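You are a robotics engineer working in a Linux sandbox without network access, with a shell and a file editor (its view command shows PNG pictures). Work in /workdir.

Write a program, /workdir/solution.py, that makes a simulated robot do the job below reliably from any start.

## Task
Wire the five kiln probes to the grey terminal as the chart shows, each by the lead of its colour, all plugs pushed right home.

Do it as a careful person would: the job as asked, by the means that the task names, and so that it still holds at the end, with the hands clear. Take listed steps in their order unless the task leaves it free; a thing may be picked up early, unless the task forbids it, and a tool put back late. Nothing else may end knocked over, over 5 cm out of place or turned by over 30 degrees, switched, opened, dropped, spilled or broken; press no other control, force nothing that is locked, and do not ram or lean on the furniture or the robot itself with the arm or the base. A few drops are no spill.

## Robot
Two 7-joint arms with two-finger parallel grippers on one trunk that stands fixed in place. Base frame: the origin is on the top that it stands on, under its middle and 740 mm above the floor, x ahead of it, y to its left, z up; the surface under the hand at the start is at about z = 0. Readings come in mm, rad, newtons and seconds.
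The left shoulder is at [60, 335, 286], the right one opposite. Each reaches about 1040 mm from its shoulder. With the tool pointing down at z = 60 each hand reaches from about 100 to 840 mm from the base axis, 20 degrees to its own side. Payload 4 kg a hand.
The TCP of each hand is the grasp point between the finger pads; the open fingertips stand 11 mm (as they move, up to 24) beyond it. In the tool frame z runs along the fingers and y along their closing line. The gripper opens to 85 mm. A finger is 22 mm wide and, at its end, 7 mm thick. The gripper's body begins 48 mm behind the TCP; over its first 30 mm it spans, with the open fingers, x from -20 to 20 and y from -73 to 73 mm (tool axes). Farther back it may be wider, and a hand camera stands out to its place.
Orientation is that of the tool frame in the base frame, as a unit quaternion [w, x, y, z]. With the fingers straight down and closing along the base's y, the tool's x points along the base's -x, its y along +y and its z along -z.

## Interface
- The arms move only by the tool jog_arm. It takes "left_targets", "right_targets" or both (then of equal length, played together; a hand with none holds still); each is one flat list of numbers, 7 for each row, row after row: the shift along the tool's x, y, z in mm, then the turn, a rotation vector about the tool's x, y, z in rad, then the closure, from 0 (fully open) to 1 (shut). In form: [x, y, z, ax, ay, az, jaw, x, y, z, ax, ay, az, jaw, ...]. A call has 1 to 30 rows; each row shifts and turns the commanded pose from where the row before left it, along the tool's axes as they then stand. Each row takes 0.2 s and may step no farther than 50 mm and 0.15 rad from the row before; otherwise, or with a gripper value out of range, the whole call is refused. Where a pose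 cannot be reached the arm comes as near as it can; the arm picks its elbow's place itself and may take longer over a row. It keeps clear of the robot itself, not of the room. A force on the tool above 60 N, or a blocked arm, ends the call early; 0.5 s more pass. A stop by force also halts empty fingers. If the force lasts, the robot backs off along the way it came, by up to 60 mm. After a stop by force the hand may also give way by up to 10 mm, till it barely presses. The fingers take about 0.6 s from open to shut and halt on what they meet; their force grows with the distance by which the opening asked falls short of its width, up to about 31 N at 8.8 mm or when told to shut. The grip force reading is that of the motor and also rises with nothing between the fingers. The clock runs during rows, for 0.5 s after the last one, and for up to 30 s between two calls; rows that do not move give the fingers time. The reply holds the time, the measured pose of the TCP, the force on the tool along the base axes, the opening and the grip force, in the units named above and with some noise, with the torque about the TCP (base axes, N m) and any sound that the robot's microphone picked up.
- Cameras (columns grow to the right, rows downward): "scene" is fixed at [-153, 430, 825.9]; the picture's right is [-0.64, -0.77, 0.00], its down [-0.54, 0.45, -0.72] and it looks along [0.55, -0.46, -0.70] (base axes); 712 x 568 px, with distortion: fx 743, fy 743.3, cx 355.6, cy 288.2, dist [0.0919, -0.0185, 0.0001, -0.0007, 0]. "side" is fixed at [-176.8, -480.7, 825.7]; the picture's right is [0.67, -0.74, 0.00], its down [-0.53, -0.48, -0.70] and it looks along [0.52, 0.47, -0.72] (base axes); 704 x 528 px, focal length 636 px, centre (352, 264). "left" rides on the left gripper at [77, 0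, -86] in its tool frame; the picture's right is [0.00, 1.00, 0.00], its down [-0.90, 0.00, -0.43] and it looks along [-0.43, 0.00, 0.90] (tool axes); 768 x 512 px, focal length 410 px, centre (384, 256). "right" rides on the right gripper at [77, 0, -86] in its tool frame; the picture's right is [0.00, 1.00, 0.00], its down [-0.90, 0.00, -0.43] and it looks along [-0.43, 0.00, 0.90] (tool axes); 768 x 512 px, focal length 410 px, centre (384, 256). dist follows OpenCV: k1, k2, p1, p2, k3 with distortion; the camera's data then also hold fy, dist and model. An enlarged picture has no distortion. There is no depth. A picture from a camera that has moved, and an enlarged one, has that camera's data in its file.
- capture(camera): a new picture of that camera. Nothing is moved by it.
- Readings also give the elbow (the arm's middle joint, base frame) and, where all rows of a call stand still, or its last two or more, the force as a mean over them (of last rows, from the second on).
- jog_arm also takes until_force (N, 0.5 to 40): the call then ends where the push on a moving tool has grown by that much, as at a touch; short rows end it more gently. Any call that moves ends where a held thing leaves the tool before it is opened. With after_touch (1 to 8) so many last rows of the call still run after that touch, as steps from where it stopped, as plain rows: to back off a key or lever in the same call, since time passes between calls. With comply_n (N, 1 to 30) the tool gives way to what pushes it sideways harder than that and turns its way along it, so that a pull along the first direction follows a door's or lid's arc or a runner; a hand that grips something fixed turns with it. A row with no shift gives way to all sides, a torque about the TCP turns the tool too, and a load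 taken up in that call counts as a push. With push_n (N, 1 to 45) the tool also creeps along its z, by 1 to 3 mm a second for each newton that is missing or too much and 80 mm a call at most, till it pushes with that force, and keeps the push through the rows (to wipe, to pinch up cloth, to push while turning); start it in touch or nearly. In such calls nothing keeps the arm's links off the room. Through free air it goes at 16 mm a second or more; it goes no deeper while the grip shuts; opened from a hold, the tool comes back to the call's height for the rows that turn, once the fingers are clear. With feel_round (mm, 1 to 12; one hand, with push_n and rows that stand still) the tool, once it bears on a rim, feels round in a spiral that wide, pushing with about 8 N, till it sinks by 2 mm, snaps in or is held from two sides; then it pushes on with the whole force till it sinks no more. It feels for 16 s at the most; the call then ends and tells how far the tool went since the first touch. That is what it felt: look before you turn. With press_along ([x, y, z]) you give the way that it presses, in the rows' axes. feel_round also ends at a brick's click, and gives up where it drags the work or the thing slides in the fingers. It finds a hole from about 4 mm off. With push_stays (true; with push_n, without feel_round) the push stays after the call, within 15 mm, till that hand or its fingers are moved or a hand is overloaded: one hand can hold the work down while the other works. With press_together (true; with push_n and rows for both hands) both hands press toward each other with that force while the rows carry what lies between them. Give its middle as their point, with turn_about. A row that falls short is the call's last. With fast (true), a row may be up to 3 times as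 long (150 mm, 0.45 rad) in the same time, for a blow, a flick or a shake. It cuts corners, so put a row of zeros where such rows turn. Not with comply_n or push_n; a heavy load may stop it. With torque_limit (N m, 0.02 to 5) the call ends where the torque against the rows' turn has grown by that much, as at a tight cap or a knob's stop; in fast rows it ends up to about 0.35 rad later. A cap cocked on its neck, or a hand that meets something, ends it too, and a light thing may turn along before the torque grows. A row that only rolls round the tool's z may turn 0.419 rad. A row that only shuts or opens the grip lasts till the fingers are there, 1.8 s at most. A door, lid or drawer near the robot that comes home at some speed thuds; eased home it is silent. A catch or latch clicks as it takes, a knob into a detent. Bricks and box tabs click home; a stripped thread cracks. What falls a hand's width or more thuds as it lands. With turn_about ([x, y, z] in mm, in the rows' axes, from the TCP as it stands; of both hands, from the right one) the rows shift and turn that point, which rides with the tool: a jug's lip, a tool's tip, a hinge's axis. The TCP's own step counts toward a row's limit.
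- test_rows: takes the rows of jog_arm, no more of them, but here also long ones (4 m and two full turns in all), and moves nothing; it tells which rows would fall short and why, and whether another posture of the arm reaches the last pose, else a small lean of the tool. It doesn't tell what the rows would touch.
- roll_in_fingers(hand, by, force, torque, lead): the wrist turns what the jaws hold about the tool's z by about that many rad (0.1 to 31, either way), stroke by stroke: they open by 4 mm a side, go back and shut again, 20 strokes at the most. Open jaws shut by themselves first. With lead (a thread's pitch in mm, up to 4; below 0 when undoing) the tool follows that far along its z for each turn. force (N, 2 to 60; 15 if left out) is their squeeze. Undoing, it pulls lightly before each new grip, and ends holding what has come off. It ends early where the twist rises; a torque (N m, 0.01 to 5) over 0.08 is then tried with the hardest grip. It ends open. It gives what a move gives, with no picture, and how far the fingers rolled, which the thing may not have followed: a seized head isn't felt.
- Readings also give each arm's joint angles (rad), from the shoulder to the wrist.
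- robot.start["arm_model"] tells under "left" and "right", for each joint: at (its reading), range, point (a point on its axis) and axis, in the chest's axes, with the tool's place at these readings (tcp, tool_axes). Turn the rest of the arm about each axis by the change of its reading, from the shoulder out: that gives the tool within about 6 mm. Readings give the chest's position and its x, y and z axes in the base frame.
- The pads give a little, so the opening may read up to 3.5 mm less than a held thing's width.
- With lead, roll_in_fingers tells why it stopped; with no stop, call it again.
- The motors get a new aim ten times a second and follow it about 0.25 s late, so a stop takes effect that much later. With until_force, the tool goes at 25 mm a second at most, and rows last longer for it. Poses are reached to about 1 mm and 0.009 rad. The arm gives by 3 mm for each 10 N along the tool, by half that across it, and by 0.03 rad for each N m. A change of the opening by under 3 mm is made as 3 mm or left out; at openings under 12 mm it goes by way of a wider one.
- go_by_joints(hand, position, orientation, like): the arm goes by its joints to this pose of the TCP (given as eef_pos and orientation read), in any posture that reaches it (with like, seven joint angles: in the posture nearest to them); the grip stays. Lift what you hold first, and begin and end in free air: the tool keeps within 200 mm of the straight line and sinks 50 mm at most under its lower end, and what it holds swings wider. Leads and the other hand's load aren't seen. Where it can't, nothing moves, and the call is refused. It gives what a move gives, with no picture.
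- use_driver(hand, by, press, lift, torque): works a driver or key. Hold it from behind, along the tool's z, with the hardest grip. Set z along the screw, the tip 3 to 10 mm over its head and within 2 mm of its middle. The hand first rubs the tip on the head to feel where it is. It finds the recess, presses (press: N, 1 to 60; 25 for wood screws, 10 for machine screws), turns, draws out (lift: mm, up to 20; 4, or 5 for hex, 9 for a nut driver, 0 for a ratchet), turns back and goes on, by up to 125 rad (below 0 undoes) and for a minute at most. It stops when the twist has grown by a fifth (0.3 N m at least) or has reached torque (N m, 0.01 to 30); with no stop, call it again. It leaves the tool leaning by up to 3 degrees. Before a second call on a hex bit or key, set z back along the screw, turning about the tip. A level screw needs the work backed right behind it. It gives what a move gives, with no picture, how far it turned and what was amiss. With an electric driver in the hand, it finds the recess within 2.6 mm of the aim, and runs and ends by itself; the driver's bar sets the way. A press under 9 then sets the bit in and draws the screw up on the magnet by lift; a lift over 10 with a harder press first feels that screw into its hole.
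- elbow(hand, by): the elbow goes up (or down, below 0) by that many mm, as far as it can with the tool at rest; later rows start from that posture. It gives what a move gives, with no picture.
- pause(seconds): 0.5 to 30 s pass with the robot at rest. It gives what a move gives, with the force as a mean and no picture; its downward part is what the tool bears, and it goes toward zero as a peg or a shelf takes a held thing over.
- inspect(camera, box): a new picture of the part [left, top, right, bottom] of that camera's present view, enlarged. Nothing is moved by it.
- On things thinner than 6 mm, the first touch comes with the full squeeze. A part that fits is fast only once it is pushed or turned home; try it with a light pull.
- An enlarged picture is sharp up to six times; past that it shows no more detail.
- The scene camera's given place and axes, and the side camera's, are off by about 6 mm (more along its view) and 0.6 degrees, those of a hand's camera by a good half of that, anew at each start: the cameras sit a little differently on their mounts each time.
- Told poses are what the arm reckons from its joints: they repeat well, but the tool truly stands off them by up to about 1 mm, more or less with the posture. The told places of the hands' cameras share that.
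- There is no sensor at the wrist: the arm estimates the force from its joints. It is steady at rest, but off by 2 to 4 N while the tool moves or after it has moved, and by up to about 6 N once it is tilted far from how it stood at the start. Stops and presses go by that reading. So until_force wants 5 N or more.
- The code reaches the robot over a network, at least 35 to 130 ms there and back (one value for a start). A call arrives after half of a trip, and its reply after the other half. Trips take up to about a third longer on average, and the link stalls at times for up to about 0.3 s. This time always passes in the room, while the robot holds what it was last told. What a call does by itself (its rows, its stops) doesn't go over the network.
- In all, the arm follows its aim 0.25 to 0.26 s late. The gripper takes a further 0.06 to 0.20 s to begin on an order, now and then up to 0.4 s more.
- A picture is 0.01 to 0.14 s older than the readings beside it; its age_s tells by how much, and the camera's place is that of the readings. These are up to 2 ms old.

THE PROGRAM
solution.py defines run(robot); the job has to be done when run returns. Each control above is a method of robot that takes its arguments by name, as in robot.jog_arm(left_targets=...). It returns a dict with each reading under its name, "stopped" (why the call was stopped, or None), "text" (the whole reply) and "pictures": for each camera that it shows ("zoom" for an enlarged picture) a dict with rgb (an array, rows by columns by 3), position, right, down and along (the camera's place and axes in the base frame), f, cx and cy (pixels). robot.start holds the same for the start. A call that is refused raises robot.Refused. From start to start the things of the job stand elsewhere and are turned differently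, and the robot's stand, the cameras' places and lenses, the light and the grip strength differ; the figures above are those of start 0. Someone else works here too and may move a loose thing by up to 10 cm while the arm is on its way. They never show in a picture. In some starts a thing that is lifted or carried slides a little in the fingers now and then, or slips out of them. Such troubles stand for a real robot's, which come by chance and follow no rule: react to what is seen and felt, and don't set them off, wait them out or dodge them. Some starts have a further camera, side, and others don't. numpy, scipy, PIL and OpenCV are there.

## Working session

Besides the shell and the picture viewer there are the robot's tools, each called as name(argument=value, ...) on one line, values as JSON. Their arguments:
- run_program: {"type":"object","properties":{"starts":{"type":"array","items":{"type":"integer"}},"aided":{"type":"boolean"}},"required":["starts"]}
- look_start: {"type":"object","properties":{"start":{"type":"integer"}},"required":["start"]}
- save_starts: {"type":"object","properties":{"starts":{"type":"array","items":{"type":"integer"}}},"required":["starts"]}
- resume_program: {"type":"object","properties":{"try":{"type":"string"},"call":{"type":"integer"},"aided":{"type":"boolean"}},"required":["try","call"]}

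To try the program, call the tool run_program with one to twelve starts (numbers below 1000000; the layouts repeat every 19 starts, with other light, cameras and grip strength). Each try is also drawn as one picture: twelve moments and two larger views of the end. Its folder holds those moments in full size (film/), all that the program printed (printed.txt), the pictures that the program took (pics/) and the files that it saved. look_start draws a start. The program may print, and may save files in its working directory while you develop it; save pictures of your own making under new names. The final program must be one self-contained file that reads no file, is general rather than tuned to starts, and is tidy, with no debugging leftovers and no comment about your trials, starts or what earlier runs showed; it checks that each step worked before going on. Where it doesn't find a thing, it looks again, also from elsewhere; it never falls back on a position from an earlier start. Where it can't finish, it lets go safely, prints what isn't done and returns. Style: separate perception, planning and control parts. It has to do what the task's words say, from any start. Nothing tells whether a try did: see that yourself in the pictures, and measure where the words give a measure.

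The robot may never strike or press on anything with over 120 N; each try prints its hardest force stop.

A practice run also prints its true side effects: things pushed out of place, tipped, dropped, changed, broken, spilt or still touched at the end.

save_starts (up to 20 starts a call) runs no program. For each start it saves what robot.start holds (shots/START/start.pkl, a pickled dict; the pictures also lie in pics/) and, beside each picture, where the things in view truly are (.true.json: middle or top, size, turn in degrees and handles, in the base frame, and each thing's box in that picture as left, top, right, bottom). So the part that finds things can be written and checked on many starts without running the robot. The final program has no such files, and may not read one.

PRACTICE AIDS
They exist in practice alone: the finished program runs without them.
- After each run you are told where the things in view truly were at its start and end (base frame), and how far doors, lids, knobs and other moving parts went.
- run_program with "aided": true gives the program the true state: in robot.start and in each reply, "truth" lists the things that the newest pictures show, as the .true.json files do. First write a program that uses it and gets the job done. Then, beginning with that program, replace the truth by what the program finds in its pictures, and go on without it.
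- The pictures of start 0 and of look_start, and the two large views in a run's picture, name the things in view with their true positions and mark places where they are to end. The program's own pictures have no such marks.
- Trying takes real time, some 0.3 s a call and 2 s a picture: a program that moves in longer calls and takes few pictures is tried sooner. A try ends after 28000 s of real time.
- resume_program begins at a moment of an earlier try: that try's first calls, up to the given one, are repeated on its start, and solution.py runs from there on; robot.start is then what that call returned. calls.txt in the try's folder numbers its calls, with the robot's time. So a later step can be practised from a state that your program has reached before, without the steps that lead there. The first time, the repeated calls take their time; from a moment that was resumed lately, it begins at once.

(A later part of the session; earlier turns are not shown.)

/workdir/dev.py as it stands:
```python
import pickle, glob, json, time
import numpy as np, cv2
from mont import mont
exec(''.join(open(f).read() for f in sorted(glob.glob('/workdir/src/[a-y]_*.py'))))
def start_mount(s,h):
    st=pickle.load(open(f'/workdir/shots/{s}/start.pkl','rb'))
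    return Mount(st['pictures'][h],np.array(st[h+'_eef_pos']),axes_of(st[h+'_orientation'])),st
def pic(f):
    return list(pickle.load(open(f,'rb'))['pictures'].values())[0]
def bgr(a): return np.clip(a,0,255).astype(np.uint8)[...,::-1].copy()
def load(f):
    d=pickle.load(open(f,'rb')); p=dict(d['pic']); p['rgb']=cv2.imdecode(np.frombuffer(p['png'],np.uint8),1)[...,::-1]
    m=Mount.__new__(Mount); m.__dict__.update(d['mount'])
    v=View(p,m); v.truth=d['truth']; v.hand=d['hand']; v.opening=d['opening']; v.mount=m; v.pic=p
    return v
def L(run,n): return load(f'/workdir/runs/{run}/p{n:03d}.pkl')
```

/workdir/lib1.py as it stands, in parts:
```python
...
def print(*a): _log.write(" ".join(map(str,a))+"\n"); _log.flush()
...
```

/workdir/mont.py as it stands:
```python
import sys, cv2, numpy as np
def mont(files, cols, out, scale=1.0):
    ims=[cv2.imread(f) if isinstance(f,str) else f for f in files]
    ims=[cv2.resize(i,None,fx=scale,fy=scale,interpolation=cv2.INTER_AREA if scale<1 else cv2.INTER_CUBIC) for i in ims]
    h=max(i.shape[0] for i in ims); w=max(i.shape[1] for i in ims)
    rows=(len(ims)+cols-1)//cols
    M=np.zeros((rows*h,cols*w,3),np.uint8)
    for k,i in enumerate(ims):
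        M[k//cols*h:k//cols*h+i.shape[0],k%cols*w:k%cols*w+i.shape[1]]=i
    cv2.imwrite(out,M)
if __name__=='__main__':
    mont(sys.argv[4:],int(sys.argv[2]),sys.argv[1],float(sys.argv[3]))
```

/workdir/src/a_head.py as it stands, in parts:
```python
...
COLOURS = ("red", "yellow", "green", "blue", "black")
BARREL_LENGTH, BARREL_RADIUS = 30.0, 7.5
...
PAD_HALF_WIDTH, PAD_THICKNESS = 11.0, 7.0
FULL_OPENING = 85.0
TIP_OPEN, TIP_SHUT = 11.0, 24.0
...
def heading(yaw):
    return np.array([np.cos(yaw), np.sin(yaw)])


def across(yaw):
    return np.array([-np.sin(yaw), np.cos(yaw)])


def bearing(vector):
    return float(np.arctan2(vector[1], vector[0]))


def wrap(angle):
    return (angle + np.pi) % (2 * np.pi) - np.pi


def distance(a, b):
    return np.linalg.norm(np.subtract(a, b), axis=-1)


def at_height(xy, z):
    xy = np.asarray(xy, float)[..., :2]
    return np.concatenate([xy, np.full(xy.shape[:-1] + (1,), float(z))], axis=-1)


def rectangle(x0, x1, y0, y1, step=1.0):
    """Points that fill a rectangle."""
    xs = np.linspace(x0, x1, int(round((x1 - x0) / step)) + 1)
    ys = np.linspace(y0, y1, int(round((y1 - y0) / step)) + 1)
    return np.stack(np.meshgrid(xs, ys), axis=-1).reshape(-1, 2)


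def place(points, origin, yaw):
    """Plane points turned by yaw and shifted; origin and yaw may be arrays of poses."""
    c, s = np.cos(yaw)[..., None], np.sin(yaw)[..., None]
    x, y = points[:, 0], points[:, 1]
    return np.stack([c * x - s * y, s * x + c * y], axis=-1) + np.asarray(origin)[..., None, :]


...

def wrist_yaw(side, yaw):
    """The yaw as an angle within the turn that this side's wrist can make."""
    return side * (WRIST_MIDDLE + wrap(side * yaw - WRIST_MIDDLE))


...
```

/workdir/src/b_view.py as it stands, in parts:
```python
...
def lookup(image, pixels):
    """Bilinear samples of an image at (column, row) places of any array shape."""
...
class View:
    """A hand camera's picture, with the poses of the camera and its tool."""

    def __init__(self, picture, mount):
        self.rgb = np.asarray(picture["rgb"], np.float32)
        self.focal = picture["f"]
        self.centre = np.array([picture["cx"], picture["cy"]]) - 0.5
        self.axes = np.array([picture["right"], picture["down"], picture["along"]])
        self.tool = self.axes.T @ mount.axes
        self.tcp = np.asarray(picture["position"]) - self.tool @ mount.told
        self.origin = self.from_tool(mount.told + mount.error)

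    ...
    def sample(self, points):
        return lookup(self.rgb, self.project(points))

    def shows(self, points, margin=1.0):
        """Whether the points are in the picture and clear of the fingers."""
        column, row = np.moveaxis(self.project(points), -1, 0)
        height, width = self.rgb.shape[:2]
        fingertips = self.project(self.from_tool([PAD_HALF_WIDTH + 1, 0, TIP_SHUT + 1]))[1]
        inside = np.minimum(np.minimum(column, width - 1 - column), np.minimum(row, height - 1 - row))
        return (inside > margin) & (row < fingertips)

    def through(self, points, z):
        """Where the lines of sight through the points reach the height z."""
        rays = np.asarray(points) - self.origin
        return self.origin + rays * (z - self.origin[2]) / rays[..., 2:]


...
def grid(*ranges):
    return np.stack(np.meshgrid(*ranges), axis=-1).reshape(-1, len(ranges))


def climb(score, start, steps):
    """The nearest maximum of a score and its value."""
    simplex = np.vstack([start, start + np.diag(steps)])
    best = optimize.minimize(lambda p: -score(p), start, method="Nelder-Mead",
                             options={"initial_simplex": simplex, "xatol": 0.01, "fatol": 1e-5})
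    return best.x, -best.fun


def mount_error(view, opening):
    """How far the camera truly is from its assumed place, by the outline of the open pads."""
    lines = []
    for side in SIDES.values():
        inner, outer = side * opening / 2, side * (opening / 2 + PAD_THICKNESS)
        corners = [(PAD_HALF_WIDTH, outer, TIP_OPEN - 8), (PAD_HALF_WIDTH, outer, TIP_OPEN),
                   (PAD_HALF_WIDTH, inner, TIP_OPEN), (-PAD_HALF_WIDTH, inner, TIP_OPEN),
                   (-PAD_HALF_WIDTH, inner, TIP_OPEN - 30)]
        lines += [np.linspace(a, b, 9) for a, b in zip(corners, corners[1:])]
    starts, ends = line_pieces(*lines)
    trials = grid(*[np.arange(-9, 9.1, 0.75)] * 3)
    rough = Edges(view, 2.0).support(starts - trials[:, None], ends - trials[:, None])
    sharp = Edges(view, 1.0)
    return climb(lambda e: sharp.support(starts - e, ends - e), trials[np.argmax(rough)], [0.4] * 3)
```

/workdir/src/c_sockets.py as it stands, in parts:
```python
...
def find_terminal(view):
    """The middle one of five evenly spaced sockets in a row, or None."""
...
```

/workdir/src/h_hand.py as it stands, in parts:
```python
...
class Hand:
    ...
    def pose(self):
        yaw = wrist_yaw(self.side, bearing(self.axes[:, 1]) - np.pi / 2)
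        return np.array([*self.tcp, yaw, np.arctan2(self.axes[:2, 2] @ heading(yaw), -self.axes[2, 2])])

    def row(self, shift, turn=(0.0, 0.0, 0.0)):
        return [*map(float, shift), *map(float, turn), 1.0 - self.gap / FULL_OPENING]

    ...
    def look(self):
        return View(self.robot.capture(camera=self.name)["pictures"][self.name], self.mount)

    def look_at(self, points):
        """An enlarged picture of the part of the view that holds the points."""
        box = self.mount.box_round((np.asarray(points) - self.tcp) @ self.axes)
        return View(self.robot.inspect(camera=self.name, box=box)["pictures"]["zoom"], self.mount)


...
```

View /workdir/view/m1.png

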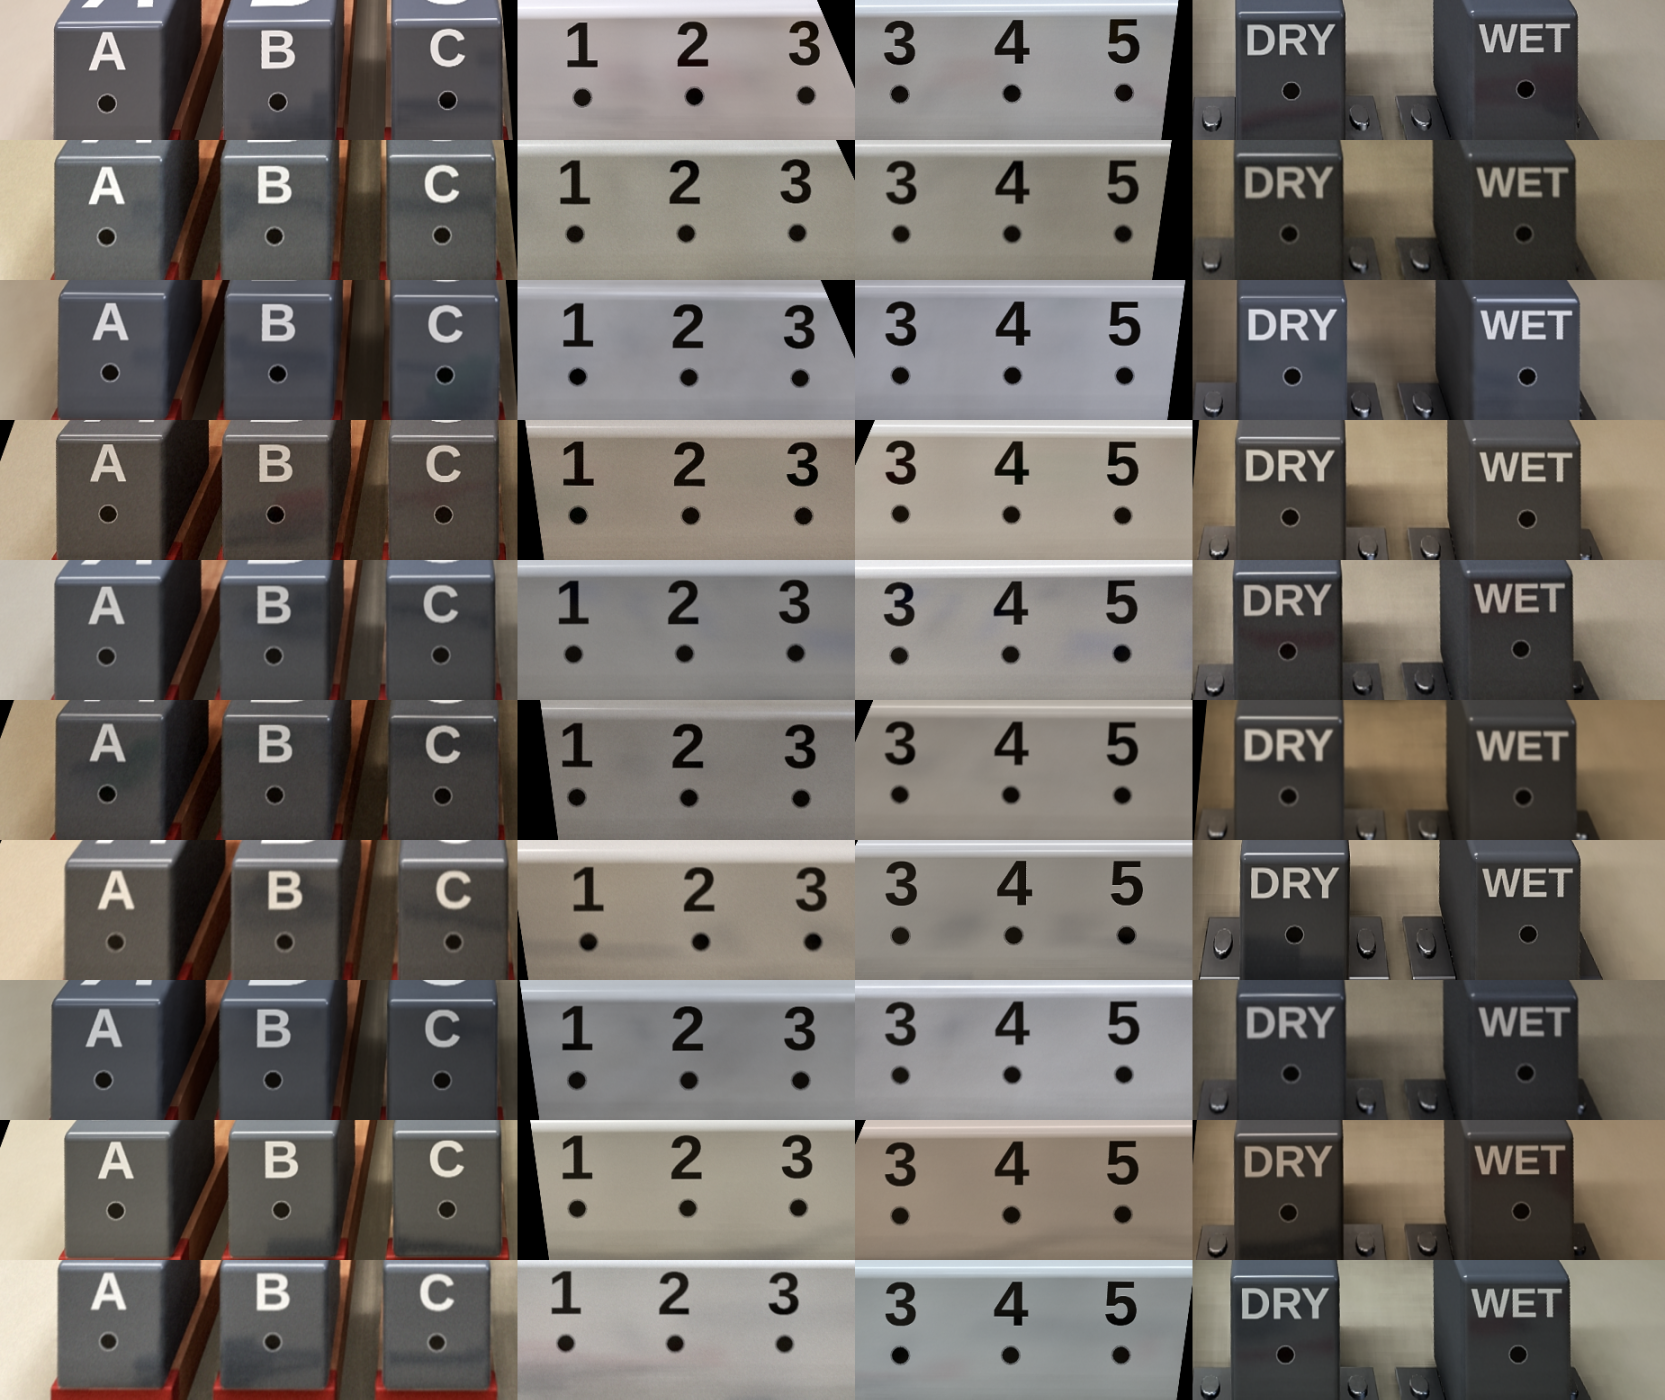

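```bash
cd /workdir && python3 - <<'E'
from dev import *
RUNS=sorted(r.split('/')[-1] for r in glob.glob('runs/007_*'))
def refine(v,p):
    g=grid(np.arange(-6,6.1,.25),np.arange(-6,6.1,.25))
    P=p+np.c_[0*g[:,0],g]
    val=v.sample(P).mean(-1); w=np.clip((np.median(val)+val.min())/2-val,0,None)>0
    return P[w].mean(0)
for r in RUNS:
    rays=[]
    for n in (5,6,7,10):
        v=L(r,n); p,s,_=find_terminal(v)
        if s<0.5: continue
        q=refine(v,p); d=q-v.origin; rays.append((v.origin,d/np.linalg.norm(d),q))
    A=sum(np.eye(3)-np.outer(d,d) for o,d,q in rays); b=sum((np.eye(3)-np.outer(d,d))@o for o,d,q in rays)
    X=np.linalg.solve(A,b)
    # pitch check from one zoom
    out=[]
    for n,ks in ((8,(0,2)),(11,(0,-2))):
        v=L(r,n); Q=[refine(v,refine(v,np.array([X[0],X[1]+50*k,X[2]]))) for k in ks]
        Q=[v.through(q,50.) for q in Q]
        out.append(np.linalg.norm(Q[0]-Q[1]).round(2))
    print(r,X.round(1),[np.linalg.norm((np.eye(3)-np.outer(d,d))@(X-o)).round(1) for o,d,q in rays],out)
E
grep -h "true\|truly" runs/003_start0/*.txt | head -3 | cut -c1-300; ls runs/003_start0
```

```text
007_start21 [461.1 100.5  48.1] [np.float64(1.0), np.float64(0.5), np.float64(0.3), np.float64(0.6)] [np.float64(99.8), np.float64(99.52)]
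007_start22 [410.7  49.5  46.2] [np.float64(0.6), np.float64(0.4), np.float64(0.5), np.float64(0.2)] [np.float64(99.33), np.float64(98.84)]
007_start23 [460.9 -98.3  46. ] [np.float64(0.4), np.float64(0.9), np.float64(0.5), np.float64(0.7)] [np.float64(97.98), np.float64(99.56)]
007_start25 [461.9  -2.2  47.9] [np.float64(0.3), np.float64(0.3), np.float64(0.3), np.float64(0.5)] [np.float64(99.94), np.float64(99.23)]
007_start28 [460.1  -0.5  46.3] [np.float64(0.2), np.float64(0.1), np.float64(0.4), np.float64(0.4)] [np.float64(99.2), np.float64(98.5)]
007_start30 [ 460.4 -100.4   46.6] [np.float64(0.5), np.float64(0.3), np.float64(0.5), np.float64(0.7)] [np.float64(98.92), np.float64(99.16)]
007_start31 [357.6  51.6  50.5] [np.float64(0.6), np.float64(0.6)] [np.float64(98.73), np.float64(100.21)]
007_start32 [411.7 -49.5  45.7] [np.float64(1.2), np.float64(1.2), np.float64(0.8), np.float64(1.0)] [np.float64(98.55), np.float64(99.14)]
007_start33 [458.1  49.   48.2] [np.float64(0.9), np.float64(1.3), np.float64(1.9), np.float64(1.3)] [np.float64(99.59), np.float64(98.54)]
007_start37 [ 460.5 -100.8   44.9] [np.float64(1.7), np.float64(1.9), np.float64(1.9), np.float64(2.0)] [np.float64(98.94), np.float64(97.97)]
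a_l.pkl
a_l.png
b_l.pkl
b_l.png
c_l.pkl
c_l.png
calls.txt
d_l.pkl
d_l.png
e_l.pkl
e_l.png
e_lz.pkl
e_lz.png
e_r.pkl
e_r.png
f_lz.pkl
f_lz.png
f_r.pkl
f_r.png
film
film.png
g_lz.pkl
g_lz.png
g_r.pkl
g_r.png
pics
printed.txt
solution.py
```

```bash
cd /workdir && grep -n "plug" runs/003_start0/printed.txt | cut -c1-220 | tail -8; grep -n "plug" runs/004_start0/printed.txt | cut -c1-220 | tail -12; python3 - <<'E'
import pickle
for f in ['runs/003_start0/g_lz.pkl','runs/004_start0/a_l.pkl','runs/004_start0/b_l.pkl']:
    r=pickle.load(open(f,'rb'))
    print(f,[ (t['name'],t['centre'],t.get('tilt'),t.get('foot_top_z')) for t in r['truth'] if 'plug' in t['name'] and t['centre'][2]>20])
E
```

```text
runs/003_start0/g_lz.pkl [('red plug', [451.0, 350.0, 50.0], 90, [41.0, 59.0])]
runs/004_start0/a_l.pkl [('red plug', [455.0, 350.0, 50.0], 91, [40.0, 59.0])]
runs/004_start0/b_l.pkl [('red plug', [455.0, 350.0, 50.0], 91, [40.0, 59.0])]
```

```bash
cd /workdir && python3 - <<'E'
from dev import *
RUNS=sorted(r.split('/')[-1] for r in glob.glob('runs/007_*'))
ims=[]
for r in RUNS[:4]:
    for n in (3,4):
        v=L(r,n)
        X,Y=np.meshgrid(np.arange(460,60,-1.),np.arange(560,-560,-1.),indexing='ij')
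        P=np.stack([X,Y,0*X+7.5],-1); im=v.sample(P); im[~v.shows(P)]=0
        ims.append(bgr(im[:, :850] if n==3 else im[:,-850:]))
mont(ims,2,'view/m1.png',1)
def tplugs(T):
    out=[]
    for t in T:
        if t['name'].endswith('plug'):
            lead=[l for l in T if l['name']==t['name'].replace('plug','lead')][0]
            c=np.array(t['centre']); e=min(lead['corners'],key=lambda q:np.linalg.norm(c-q))
            d=(c-e)[:2]; d/=np.linalg.norm(d)
            out.append((t['name'].split()[0],c,d))
    return out
from collections import defaultdict
D=defaultdict(list)
for r in RUNS:
    for n in (3,4):
        v=L(r,n)
        g=at_height(rectangle(120,330,-300,300,10),0); g=g[v.shows(g)]
        for name,c,d in tplugs(v.truth):
            c=c+[0,0,.5]; m=c-np.r_[d,0]*10
            if not v.shows(m,20): continue
            loc=at_height(m[:2]+rectangle(-45,15,-40,40,4),0); bg=np.median(v.sample(loc[v.shows(loc)]),0)
            pts=at_height(place(rectangle(-8,8,-3,3),m[:2],np.array(bearing(d))),7.5)
            D[name].append(np.median(v.sample(pts),0)/bg)
            pts=at_height(place(rectangle(25,38,-1,1),m[:2],np.array(bearing(d))),7.5)
            D['pin'].append(np.median(v.sample(pts),0)/bg)
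for k,a in D.items():
    a=np.array(a); print(k,len(a),'min',a.min(0).round(2),'med',np.median(a,0).round(2),'max',a.max(0).round(2))
E
```

```text
red 27 min [0.83 0.17 0.17] med [0.96 0.24 0.25] max [1.1  0.35 0.36]
pin 134 min [0. 0. 0.] med [0.61 0.61 0.64] max [1.21 1.29 1.49]
yellow 26 min [0.98 0.88 0.24] med [1.1  1.04 0.37] max [1.44 1.39 0.52]
green 29 min [0.16 0.59 0.28] med [0.24 0.74 0.38] max [0.35 0.85 0.5 ]
black 24 min [0.04 0.04 0.06] med [0.15 0.16 0.19] max [0.27 0.31 0.36]
blue 28 min [0.11 0.31 0.82] med [0.19 0.38 1.03] max [0.34 0.57 1.27]
```

View /workdir/view/m1.png

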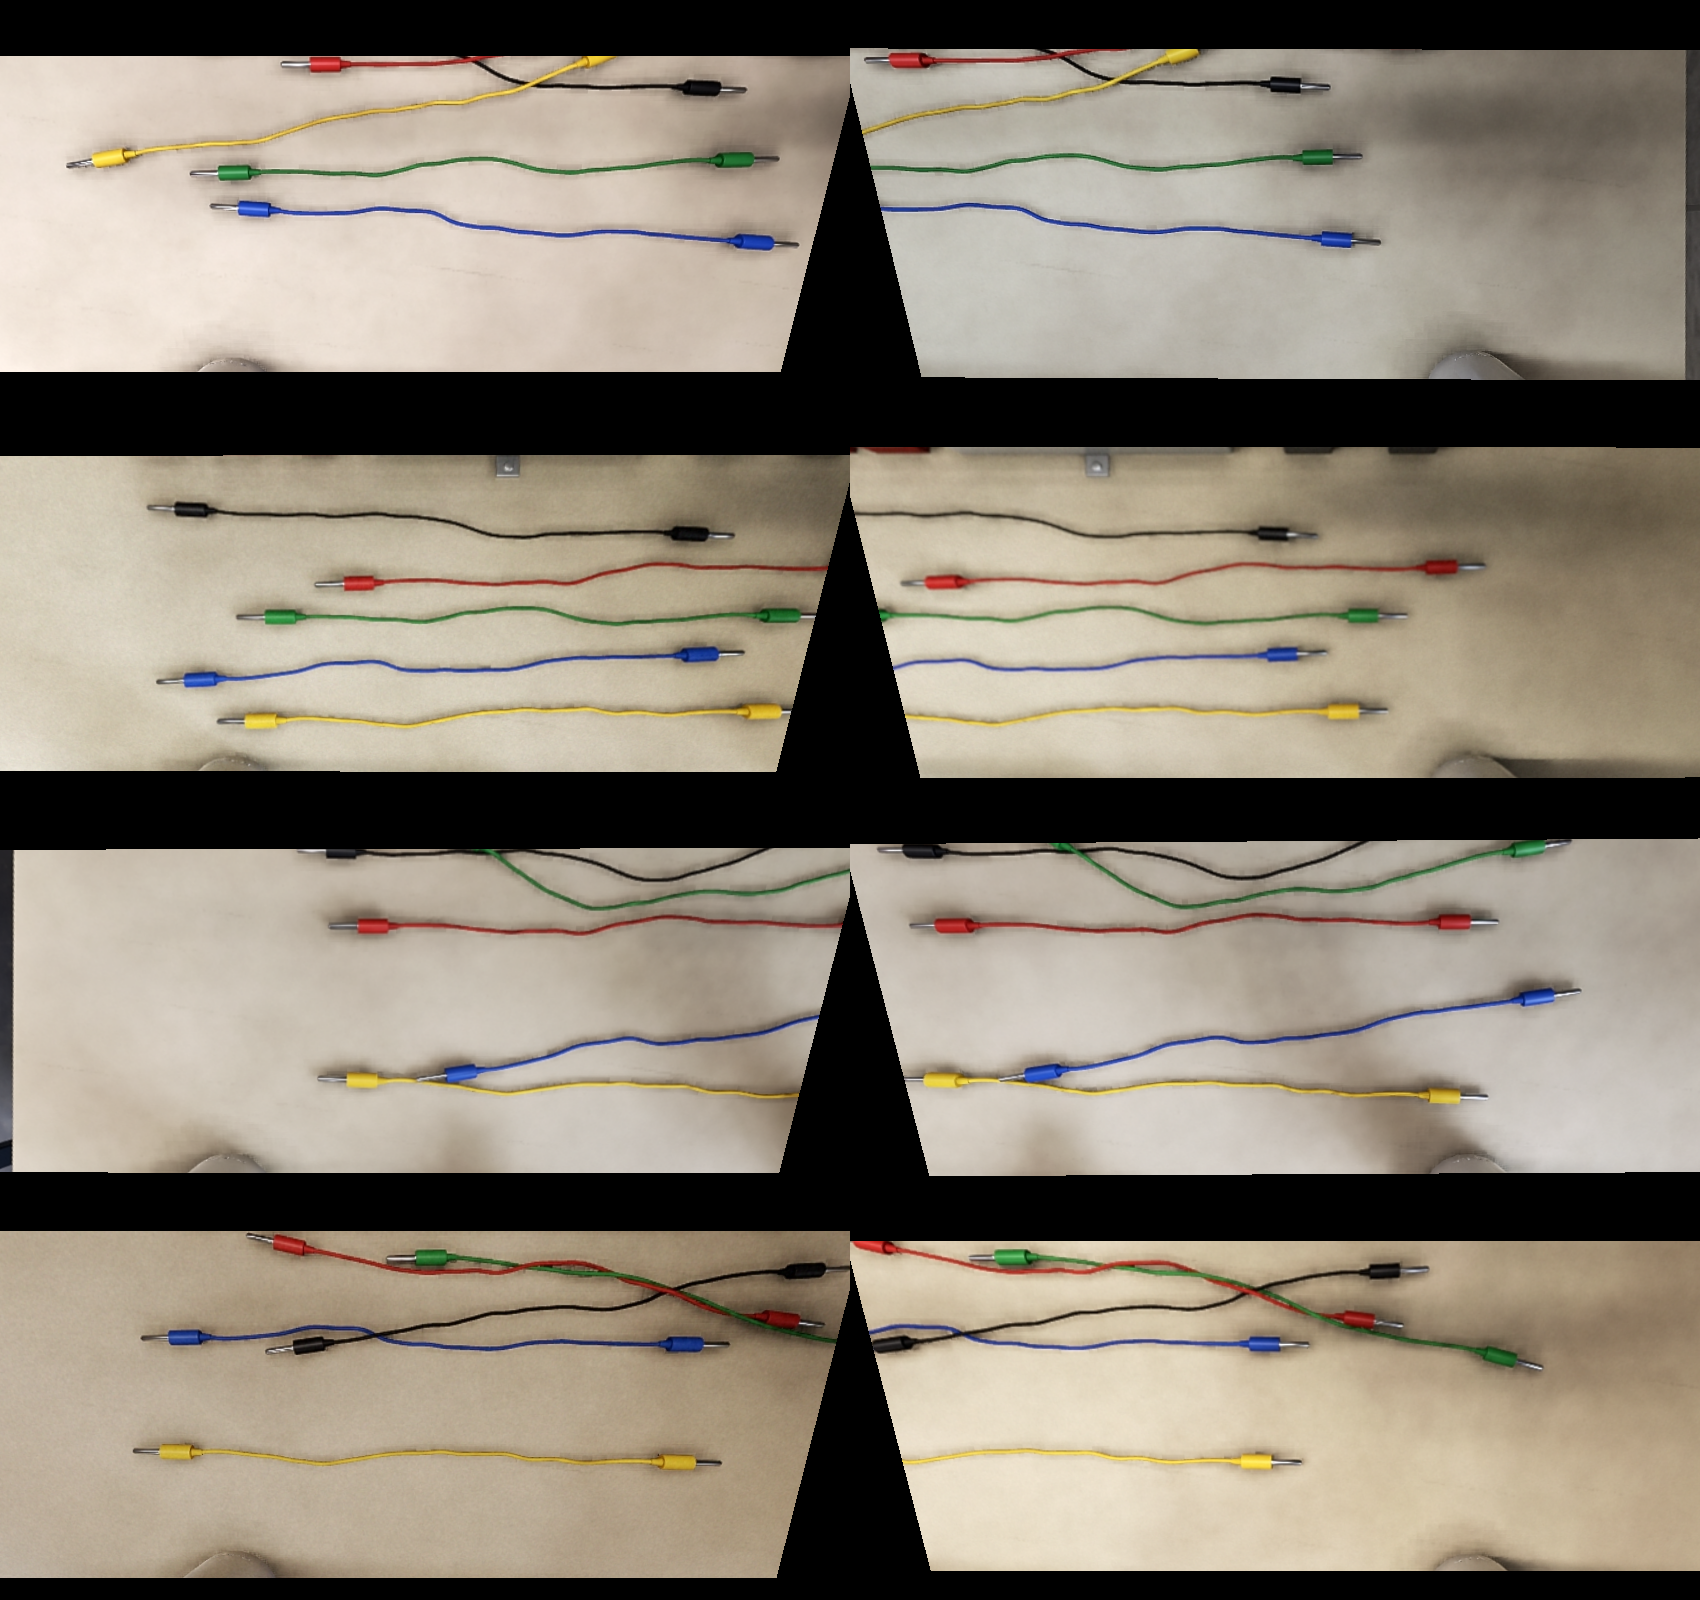

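```bash
cd /workdir && python3 - <<'E'
p='/workdir/src/b_view.py'; s=open(p).read()
s=s.replace('''    def __init__(self, picture, mount):
        self.rgb =''','''    def __init__(self, picture, mount, opening):
        self.opening = opening
        self.rgb =''')
s=s.replace("[PAD_HALF_WIDTH + 1, 0, TIP_SHUT + 1]","[PAD_HALF_WIDTH + 1, 0, tip_length(self.opening) + 1]")
s=s.replace("def mount_error(view, opening):","def mount_error(view):").replace("side * opening / 2, side * (opening / 2 + PAD_THICKNESS)","side * view.opening / 2, side * (view.opening / 2 + PAD_THICKNESS)")
open(p,'w').write(s)
p='/workdir/src/a_head.py'; s=open(p).read()
s=s.replace('''def wrist_yaw(''','''def tip_length(opening):
    """How far the fingertips stand beyond the TCP."""
    return TIP_SHUT - (TIP_SHUT - TIP_OPEN) * (opening / FULL_OPENING) ** 3


def wrist_yaw(''')
open(p,'w').write(s)
p='/workdir/src/h_hand.py'; s=open(p).read()
s=s.replace('[self.name], self.mount)','[self.name], self.mount, self.opening)').replace('["zoom"], self.mount)','["zoom"], self.mount, self.opening)')
open(p,'w').write(s)
p='/workdir/dev.py'; s=open(p).read()
s=s.replace("v=View(p,m);","v=View(p,m,d['opening']);")
s+='''
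def tplugs(T):
    out=[]
    for t in T:
        if t['name'].endswith('plug'):
            lead=[l for l in T if l['name']==t['name'].replace('plug','lead')]
            c=np.array(t['centre'],float)
            if lead:
                e=min(lead[0]['corners'],key=lambda q:np.linalg.norm(c-q)); d=(c-e)[:2]
            else: d=np.array([0,np.sign(c[1])])
            y=np.radians(t['yaw']+90); d=heading(y)*np.sign(heading(y)@d)
            out.append((t['name'].split()[0],c,d))
    return out
RUNS7=sorted(r.split('/')[-1] for r in glob.glob('/workdir/runs/007_*'))
FACE7=dict(zip(RUNS7,[(460,100),(410,50),(460,-100),(460,0),(460,0),(460,-100),(360,50),(410,-50),(460,50),(460,-100)]))
'''
open(p,'w').write(s)
E
cat > src/e_table.py <<'E'
# ---------------------------------------------------------------------------
# Perception: leads on the table
# ---------------------------------------------------------------------------

# How each lead's red, green and blue compare with those of the table.
TINTS = {"red": (0.96, 0.24, 0.25), "yellow": (1.10, 1.04, 0.37),
         "green": (0.24, 0.74, 0.38), "blue": (0.19, 0.38, 1.03)}


def chroma(tint):
    level = np.mean(tint, axis=-1, keepdims=True)
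    return (tint - level) / (level + 0.15)


def colour_shares(tint):
    """How far each pixel has each lead's colour, from 0 to 1, along a new last axis."""
    own = chroma(tint)
    full = chroma(np.array(list(TINTS.values()), np.float32))
    strength = np.linalg.norm(full, axis=-1)
    along = own @ (full.T / strength)
    alike = along / (np.linalg.norm(own, axis=-1, keepdims=True) + 1e-6)
    shares = np.clip((along / strength - 0.25) / 0.4, 0, 1) * np.clip((alike - 0.8) / 0.1, 0, 1)
    black = np.clip((0.55 - tint.mean(axis=-1)) / 0.25, 0, 1) * np.clip(1 - 2 * shares.max(axis=-1), 0, 1)
    return np.concatenate([shares, black[..., None]], axis=-1).astype(np.float32)


@dataclass
class Plug:
    """A loose plug: the place of its shoulder and the way its pin points."""
    colour: str
    xy: np.ndarray
    yaw: float
    score: float = 0.0

    def at(self, along, aside=0.0):
        return self.xy + along * heading(self.yaw) + aside * across(self.yaw)

    @property
    def middle(self):
        return self.at(-BARREL_LENGTH / 2)


class TableMap:
    """A part of the table from above, with the share of each lead's colour in each cell."""

    def __init__(self, view, row, low, high, cell):
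        self.view, self.low, self.cell = view, np.array(low, float), cell
        xs, ys = (np.arange(a, b, cell) for a, b in zip(low, high))
        points = at_height(np.stack(np.meshgrid(xs, ys, indexing="ij"), axis=-1), BARREL_RADIUS)
        seen = view.shows(points) & ~row.hides(view, points)
        rgb = view.sample(points)
        self.seen = seen.astype(np.float32)
        self.tint = rgb / self.bare_table(rgb, seen)
        self.shares = dict(zip(COLOURS, np.moveaxis(colour_shares(self.tint) * self.seen[..., None], -1, 0).copy()))

    def bare_table(self, rgb, seen):
        """The colour that the table would have in each cell with nothing on it."""
        stride = int(round(5 / self.cell))
        coarse, known = rgb[::stride, ::stride], seen[::stride, ::stride]
        if known.sum() < 100:
            return np.full(3, 255, np.float32)
        usual = np.median(coarse[known], axis=0)
        coarse = np.where(known[..., None], coarse, usual).astype(np.uint8)
        local = cv2.blur(cv2.medianBlur(coarse, 15).astype(np.float32), (5, 5))
        return np.maximum(cv2.resize(local, rgb.shape[1::-1]), 0.4 * usual)

    def read(self, layer, points):
        return lookup(layer, ((points - self.low) / self.cell)[..., ::-1])

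    def plugs(self, colour):
        """The plugs of a colour, the surest first."""
        share = self.shares[colour]
        bulk = cv2.GaussianBlur(share, (0, 0), 4.5 / self.cell)
        peaks = np.argwhere((bulk > 0.55) & (bulk == cv2.dilate(bulk, np.ones((int(12 / self.cell),) * 2))))
        peaks = sorted(peaks, key=lambda peak: -bulk[tuple(peak)])[:8]
        return distinct([self.fit_plug(colour, self.low + self.cell * peak) for peak in peaks])

    def fit_plug(self, colour, near):
        share = cv2.GaussianBlur(self.shares[colour], (0, 0), 0.8 / self.cell)
        half = BARREL_LENGTH / 2
        barrel = rectangle(-half + 1, half - 1, -6.5, 6.5, 2.0)
        border = np.vstack([rectangle(-half, half + 4, s * 9, s * 11, 2.0)[::1] for s in (1,)])
        return None
E
python3 - <<'E'
import re
s=open('/workdir/src/e_table.py').read()
s=s[:s.index('    def fit_plug')]+'''    def fit_plug(self, colour, near):
        """The plug whose barrel best covers the patch of colour at that place."""
        share = self.shares[colour]
        half = BARREL_LENGTH / 2
        barrel = rectangle(1 - half, half - 1, -6.5, 6.5, 2.0)
        outline = rectangle(-half - 5, half + 5, -11.0, 11.0, 2.0)
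        border = outline[(np.abs(outline) > (half + 1, 8.5)).any(axis=1) & (np.abs(outline[:, 1]) > 4)]

        def covering(pose):
            inside, outside = (self.read(share, place(part, pose[..., :2], pose[..., 2])) for part in (barrel, border))
            return inside.mean(axis=-1) - outside.mean(axis=-1)

        trials = grid(*[np.arange(-9, 9.1, 3)] * 2, np.radians(np.arange(0, 180, 12))) + (*near, 0)
        (x, y, yaw), score = climb(covering, trials[np.argmax(covering(trials))], [1.5, 1.5, 0.1])
        middle = np.array([x, y])
        ahead, behind = (self.cable_towards(colour, middle, yaw + turn) for turn in (0, np.pi))
        yaw = wrap(yaw + (np.pi if ahead > behind else 0))
        return Plug(colour, middle + half * heading(yaw), yaw, score * min(1.0, 0.4 + 2 * abs(ahead - behind)))

    def cable_towards(self, colour, middle, yaw):
        """How well a cable of that colour leaves a barrel in that direction."""
        lengths = np.arange(20.0, 75.0, 2.5)
        slants, bends = grid(np.linspace(-0.2, 0.2, 7), np.linspace(-0.008, 0.008, 9)).T[..., None]
        aside = slants * lengths + bends * np.maximum(lengths - 25, 0) ** 2
        points = middle + lengths[:, None] * heading(yaw) + aside[..., None] * across(yaw)
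        return self.read(self.shares[colour], points).mean(axis=-1).max()


def distinct(plugs):
    """The plugs, the surest first, with each one named once."""
    kept = []
    for plug in sorted(plugs, key=lambda plug: -plug.score):
        if plug.score > 0.3 and all(distance(plug.middle, other.middle) > 14 for other in kept):
            kept.append(plug)
    return kept
'''
open('/workdir/src/e_table.py','w').write(s)
p='/workdir/src/a_head.py'; s=open(p).read()
s=s.replace('''    c, s = np.cos(yaw)[..., None], np.sin(yaw)[..., None]''','''    c, s = np.cos(np.asarray(yaw))[..., None], np.sin(np.asarray(yaw))[..., None]''')
open(p,'w').write(s)
E
cat > t1.py <<'E'
from dev import *
class FakeRow:
    def __init__(s,x): s.x=x
    def hides(s,v,p): return p[...,0]>s.x-4
E_=[];ims=[]
for r in RUNS7:
    for n in (3,4):
        v=L(r,n); t=time.time()
        m=TableMap(v,FakeRow(FACE7[r][0]),(50,-620),(FACE7[r][0],620),1.0)
        found=[p for c in COLOURS for p in m.plugs(c)]
        dt=time.time()-t
        T=tplugs(v.truth); used=set(); msg=[]
        for name,c,d in T:
            mid=c[:2]-10*d
            vis=m.read(m.seen,np.array([mid+d*20,mid-d*20])).min()>0.9
            f=[p for p in found if p.colour==name and distance(p.middle,mid)<15]
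            if f:
                p=f[0]; used.add(id(p)); e=p.middle-mid
                E_.append([*(mid-v.origin[:2]),*e,np.degrees(wrap(p.yaw-bearing(d))),p.score,name=='black',n,vis,e@d])
                if abs(wrap(p.yaw-bearing(d)))>0.3: msg.append(('DIR',name,c,round(p.score,2),vis))
            elif vis: msg.append(('MISS',name,c))
        for p in found:
            if id(p) not in used: msg.append(('FALSE',p.colour,p.middle.round(),round(p.score,2)))
        print(r,n,round(dt,2),msg)
        col={'red':(0,0,255),'yellow':(0,255,255),'green':(0,200,0),'blue':(255,60,0),'black':(0,0,0)}
        im=np.full(m.seen.shape+(3,),220.)*m.seen[...,None]
        for c in COLOURS: a=m.shares[c][...,None]; im=im*(1-a)+a*np.array(col[c])
        im=im.astype(np.uint8)[::-1,::-1]
        ims.append(im[:,:850] if n==3 else im[:,-850:])
E_=np.array(E_); E_=E_[E_[:,8]>0]; np.set_printoptions(precision=3,suppress=True)
print('std',E_[:,2:6].std(0),'mean',E_[:,2:6].mean(0),'min score',np.sort(E_[:,5])[:8],'axial',E_[:,9].mean())
print('black yaw err',E_[E_[:,6]>0][:,4].round(0))
A=np.c_[E_[:,:2],np.ones(len(E_))]
print(np.linalg.lstsq(A,E_[:,2:4],rcond=None)[0].T*[100,100,1])
mont(ims[:8],2,'view/m1.png',1)
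E
sed -i 's/^COLOURS = .*/COLOURS = ("red", "yellow", "green", "blue", "black")/' src/a_head.py; python3 t1.py
```

```text
007_start21 3 0.3 []
007_start21 4 0.24 []
007_start22 3 0.22 []
007_start22 4 0.2 [('FALSE', 'black', array([ 136., -604.]), np.float64(0.45)), ('FALSE', 'black', array([  92., -378.]), np.float64(0.43))]
007_start23 3 0.23 [('FALSE', 'black', array([428., 555.]), np.float64(0.69)), ('FALSE', 'black', array([109., 562.]), np.float64(0.47))]
007_start23 4 0.27 []
007_start25 3 0.23 []
007_start25 4 0.22 []
007_start28 3 0.22 [('FALSE', 'yellow', array([ 142., -228.]), np.float64(0.54))]
007_start28 4 0.23 []
007_start30 3 0.27 [('FALSE', 'black', array([416., 552.]), np.float64(0.64)), ('FALSE', 'black', array([110., 562.]), np.float64(0.51)), ('FALSE', 'black', array([423., 604.]), np.float64(0.46)), ('FALSE', 'black', array([403., 612.]), np.float64(0.3))]
007_start30 4 0.25 []
007_start31 3 0.19 []
007_start31 4 0.2 [('FALSE', 'black', array([ 137., -604.]), np.float64(0.54)), ('FALSE', 'black', array([  99., -364.]), np.float64(0.47))]
007_start32 3 0.21 [('FALSE', 'yellow', array([ 113., -210.]), np.float64(0.52)), ('FALSE', 'black', array([174., 606.]), np.float64(0.59)), ('FALSE', 'black', array([391., 606.]), np.float64(0.48))]
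007_start32 4 0.22 []
007_start33 3 0.22 []
007_start33 4 0.24 [('FALSE', 'black', array([ 111., -601.]), np.float64(0.7)), ('FALSE', 'black', array([  91., -382.]), np.float64(0.3))]
007_start37 3 0.24 [('FALSE', 'black', array([429., 555.]), np.float64(0.69)), ('FALSE', 'black', array([103., 580.]), np.float64(0.49)), ('FALSE', 'black', array([108., 562.]), np.float64(0.47)), ('FALSE', 'black', array([437., 604.]), np.float64(0.44))]
007_start37 4 0.24 []
std [2.013 2.368 2.088 0.053] mean [-1.7   -0.277  0.091  0.928] min score [0.733 0.79  0.802 0.807 0.809 0.82  0.827 0.829] axial -0.11235635666015036
black yaw err [ 1.  2. -0.  0.  2.  2. -1.  2. -0. 10. -0.  0.  2. -1.  2. -0. -1.  1.
  0.  3. -1. -1. -1. -1. -2.  1. -0. -0.  2. -0. -1.]
[[-0.348 -0.07  -1.46 ]
 [-0.429 -0.246  0.018]]
```

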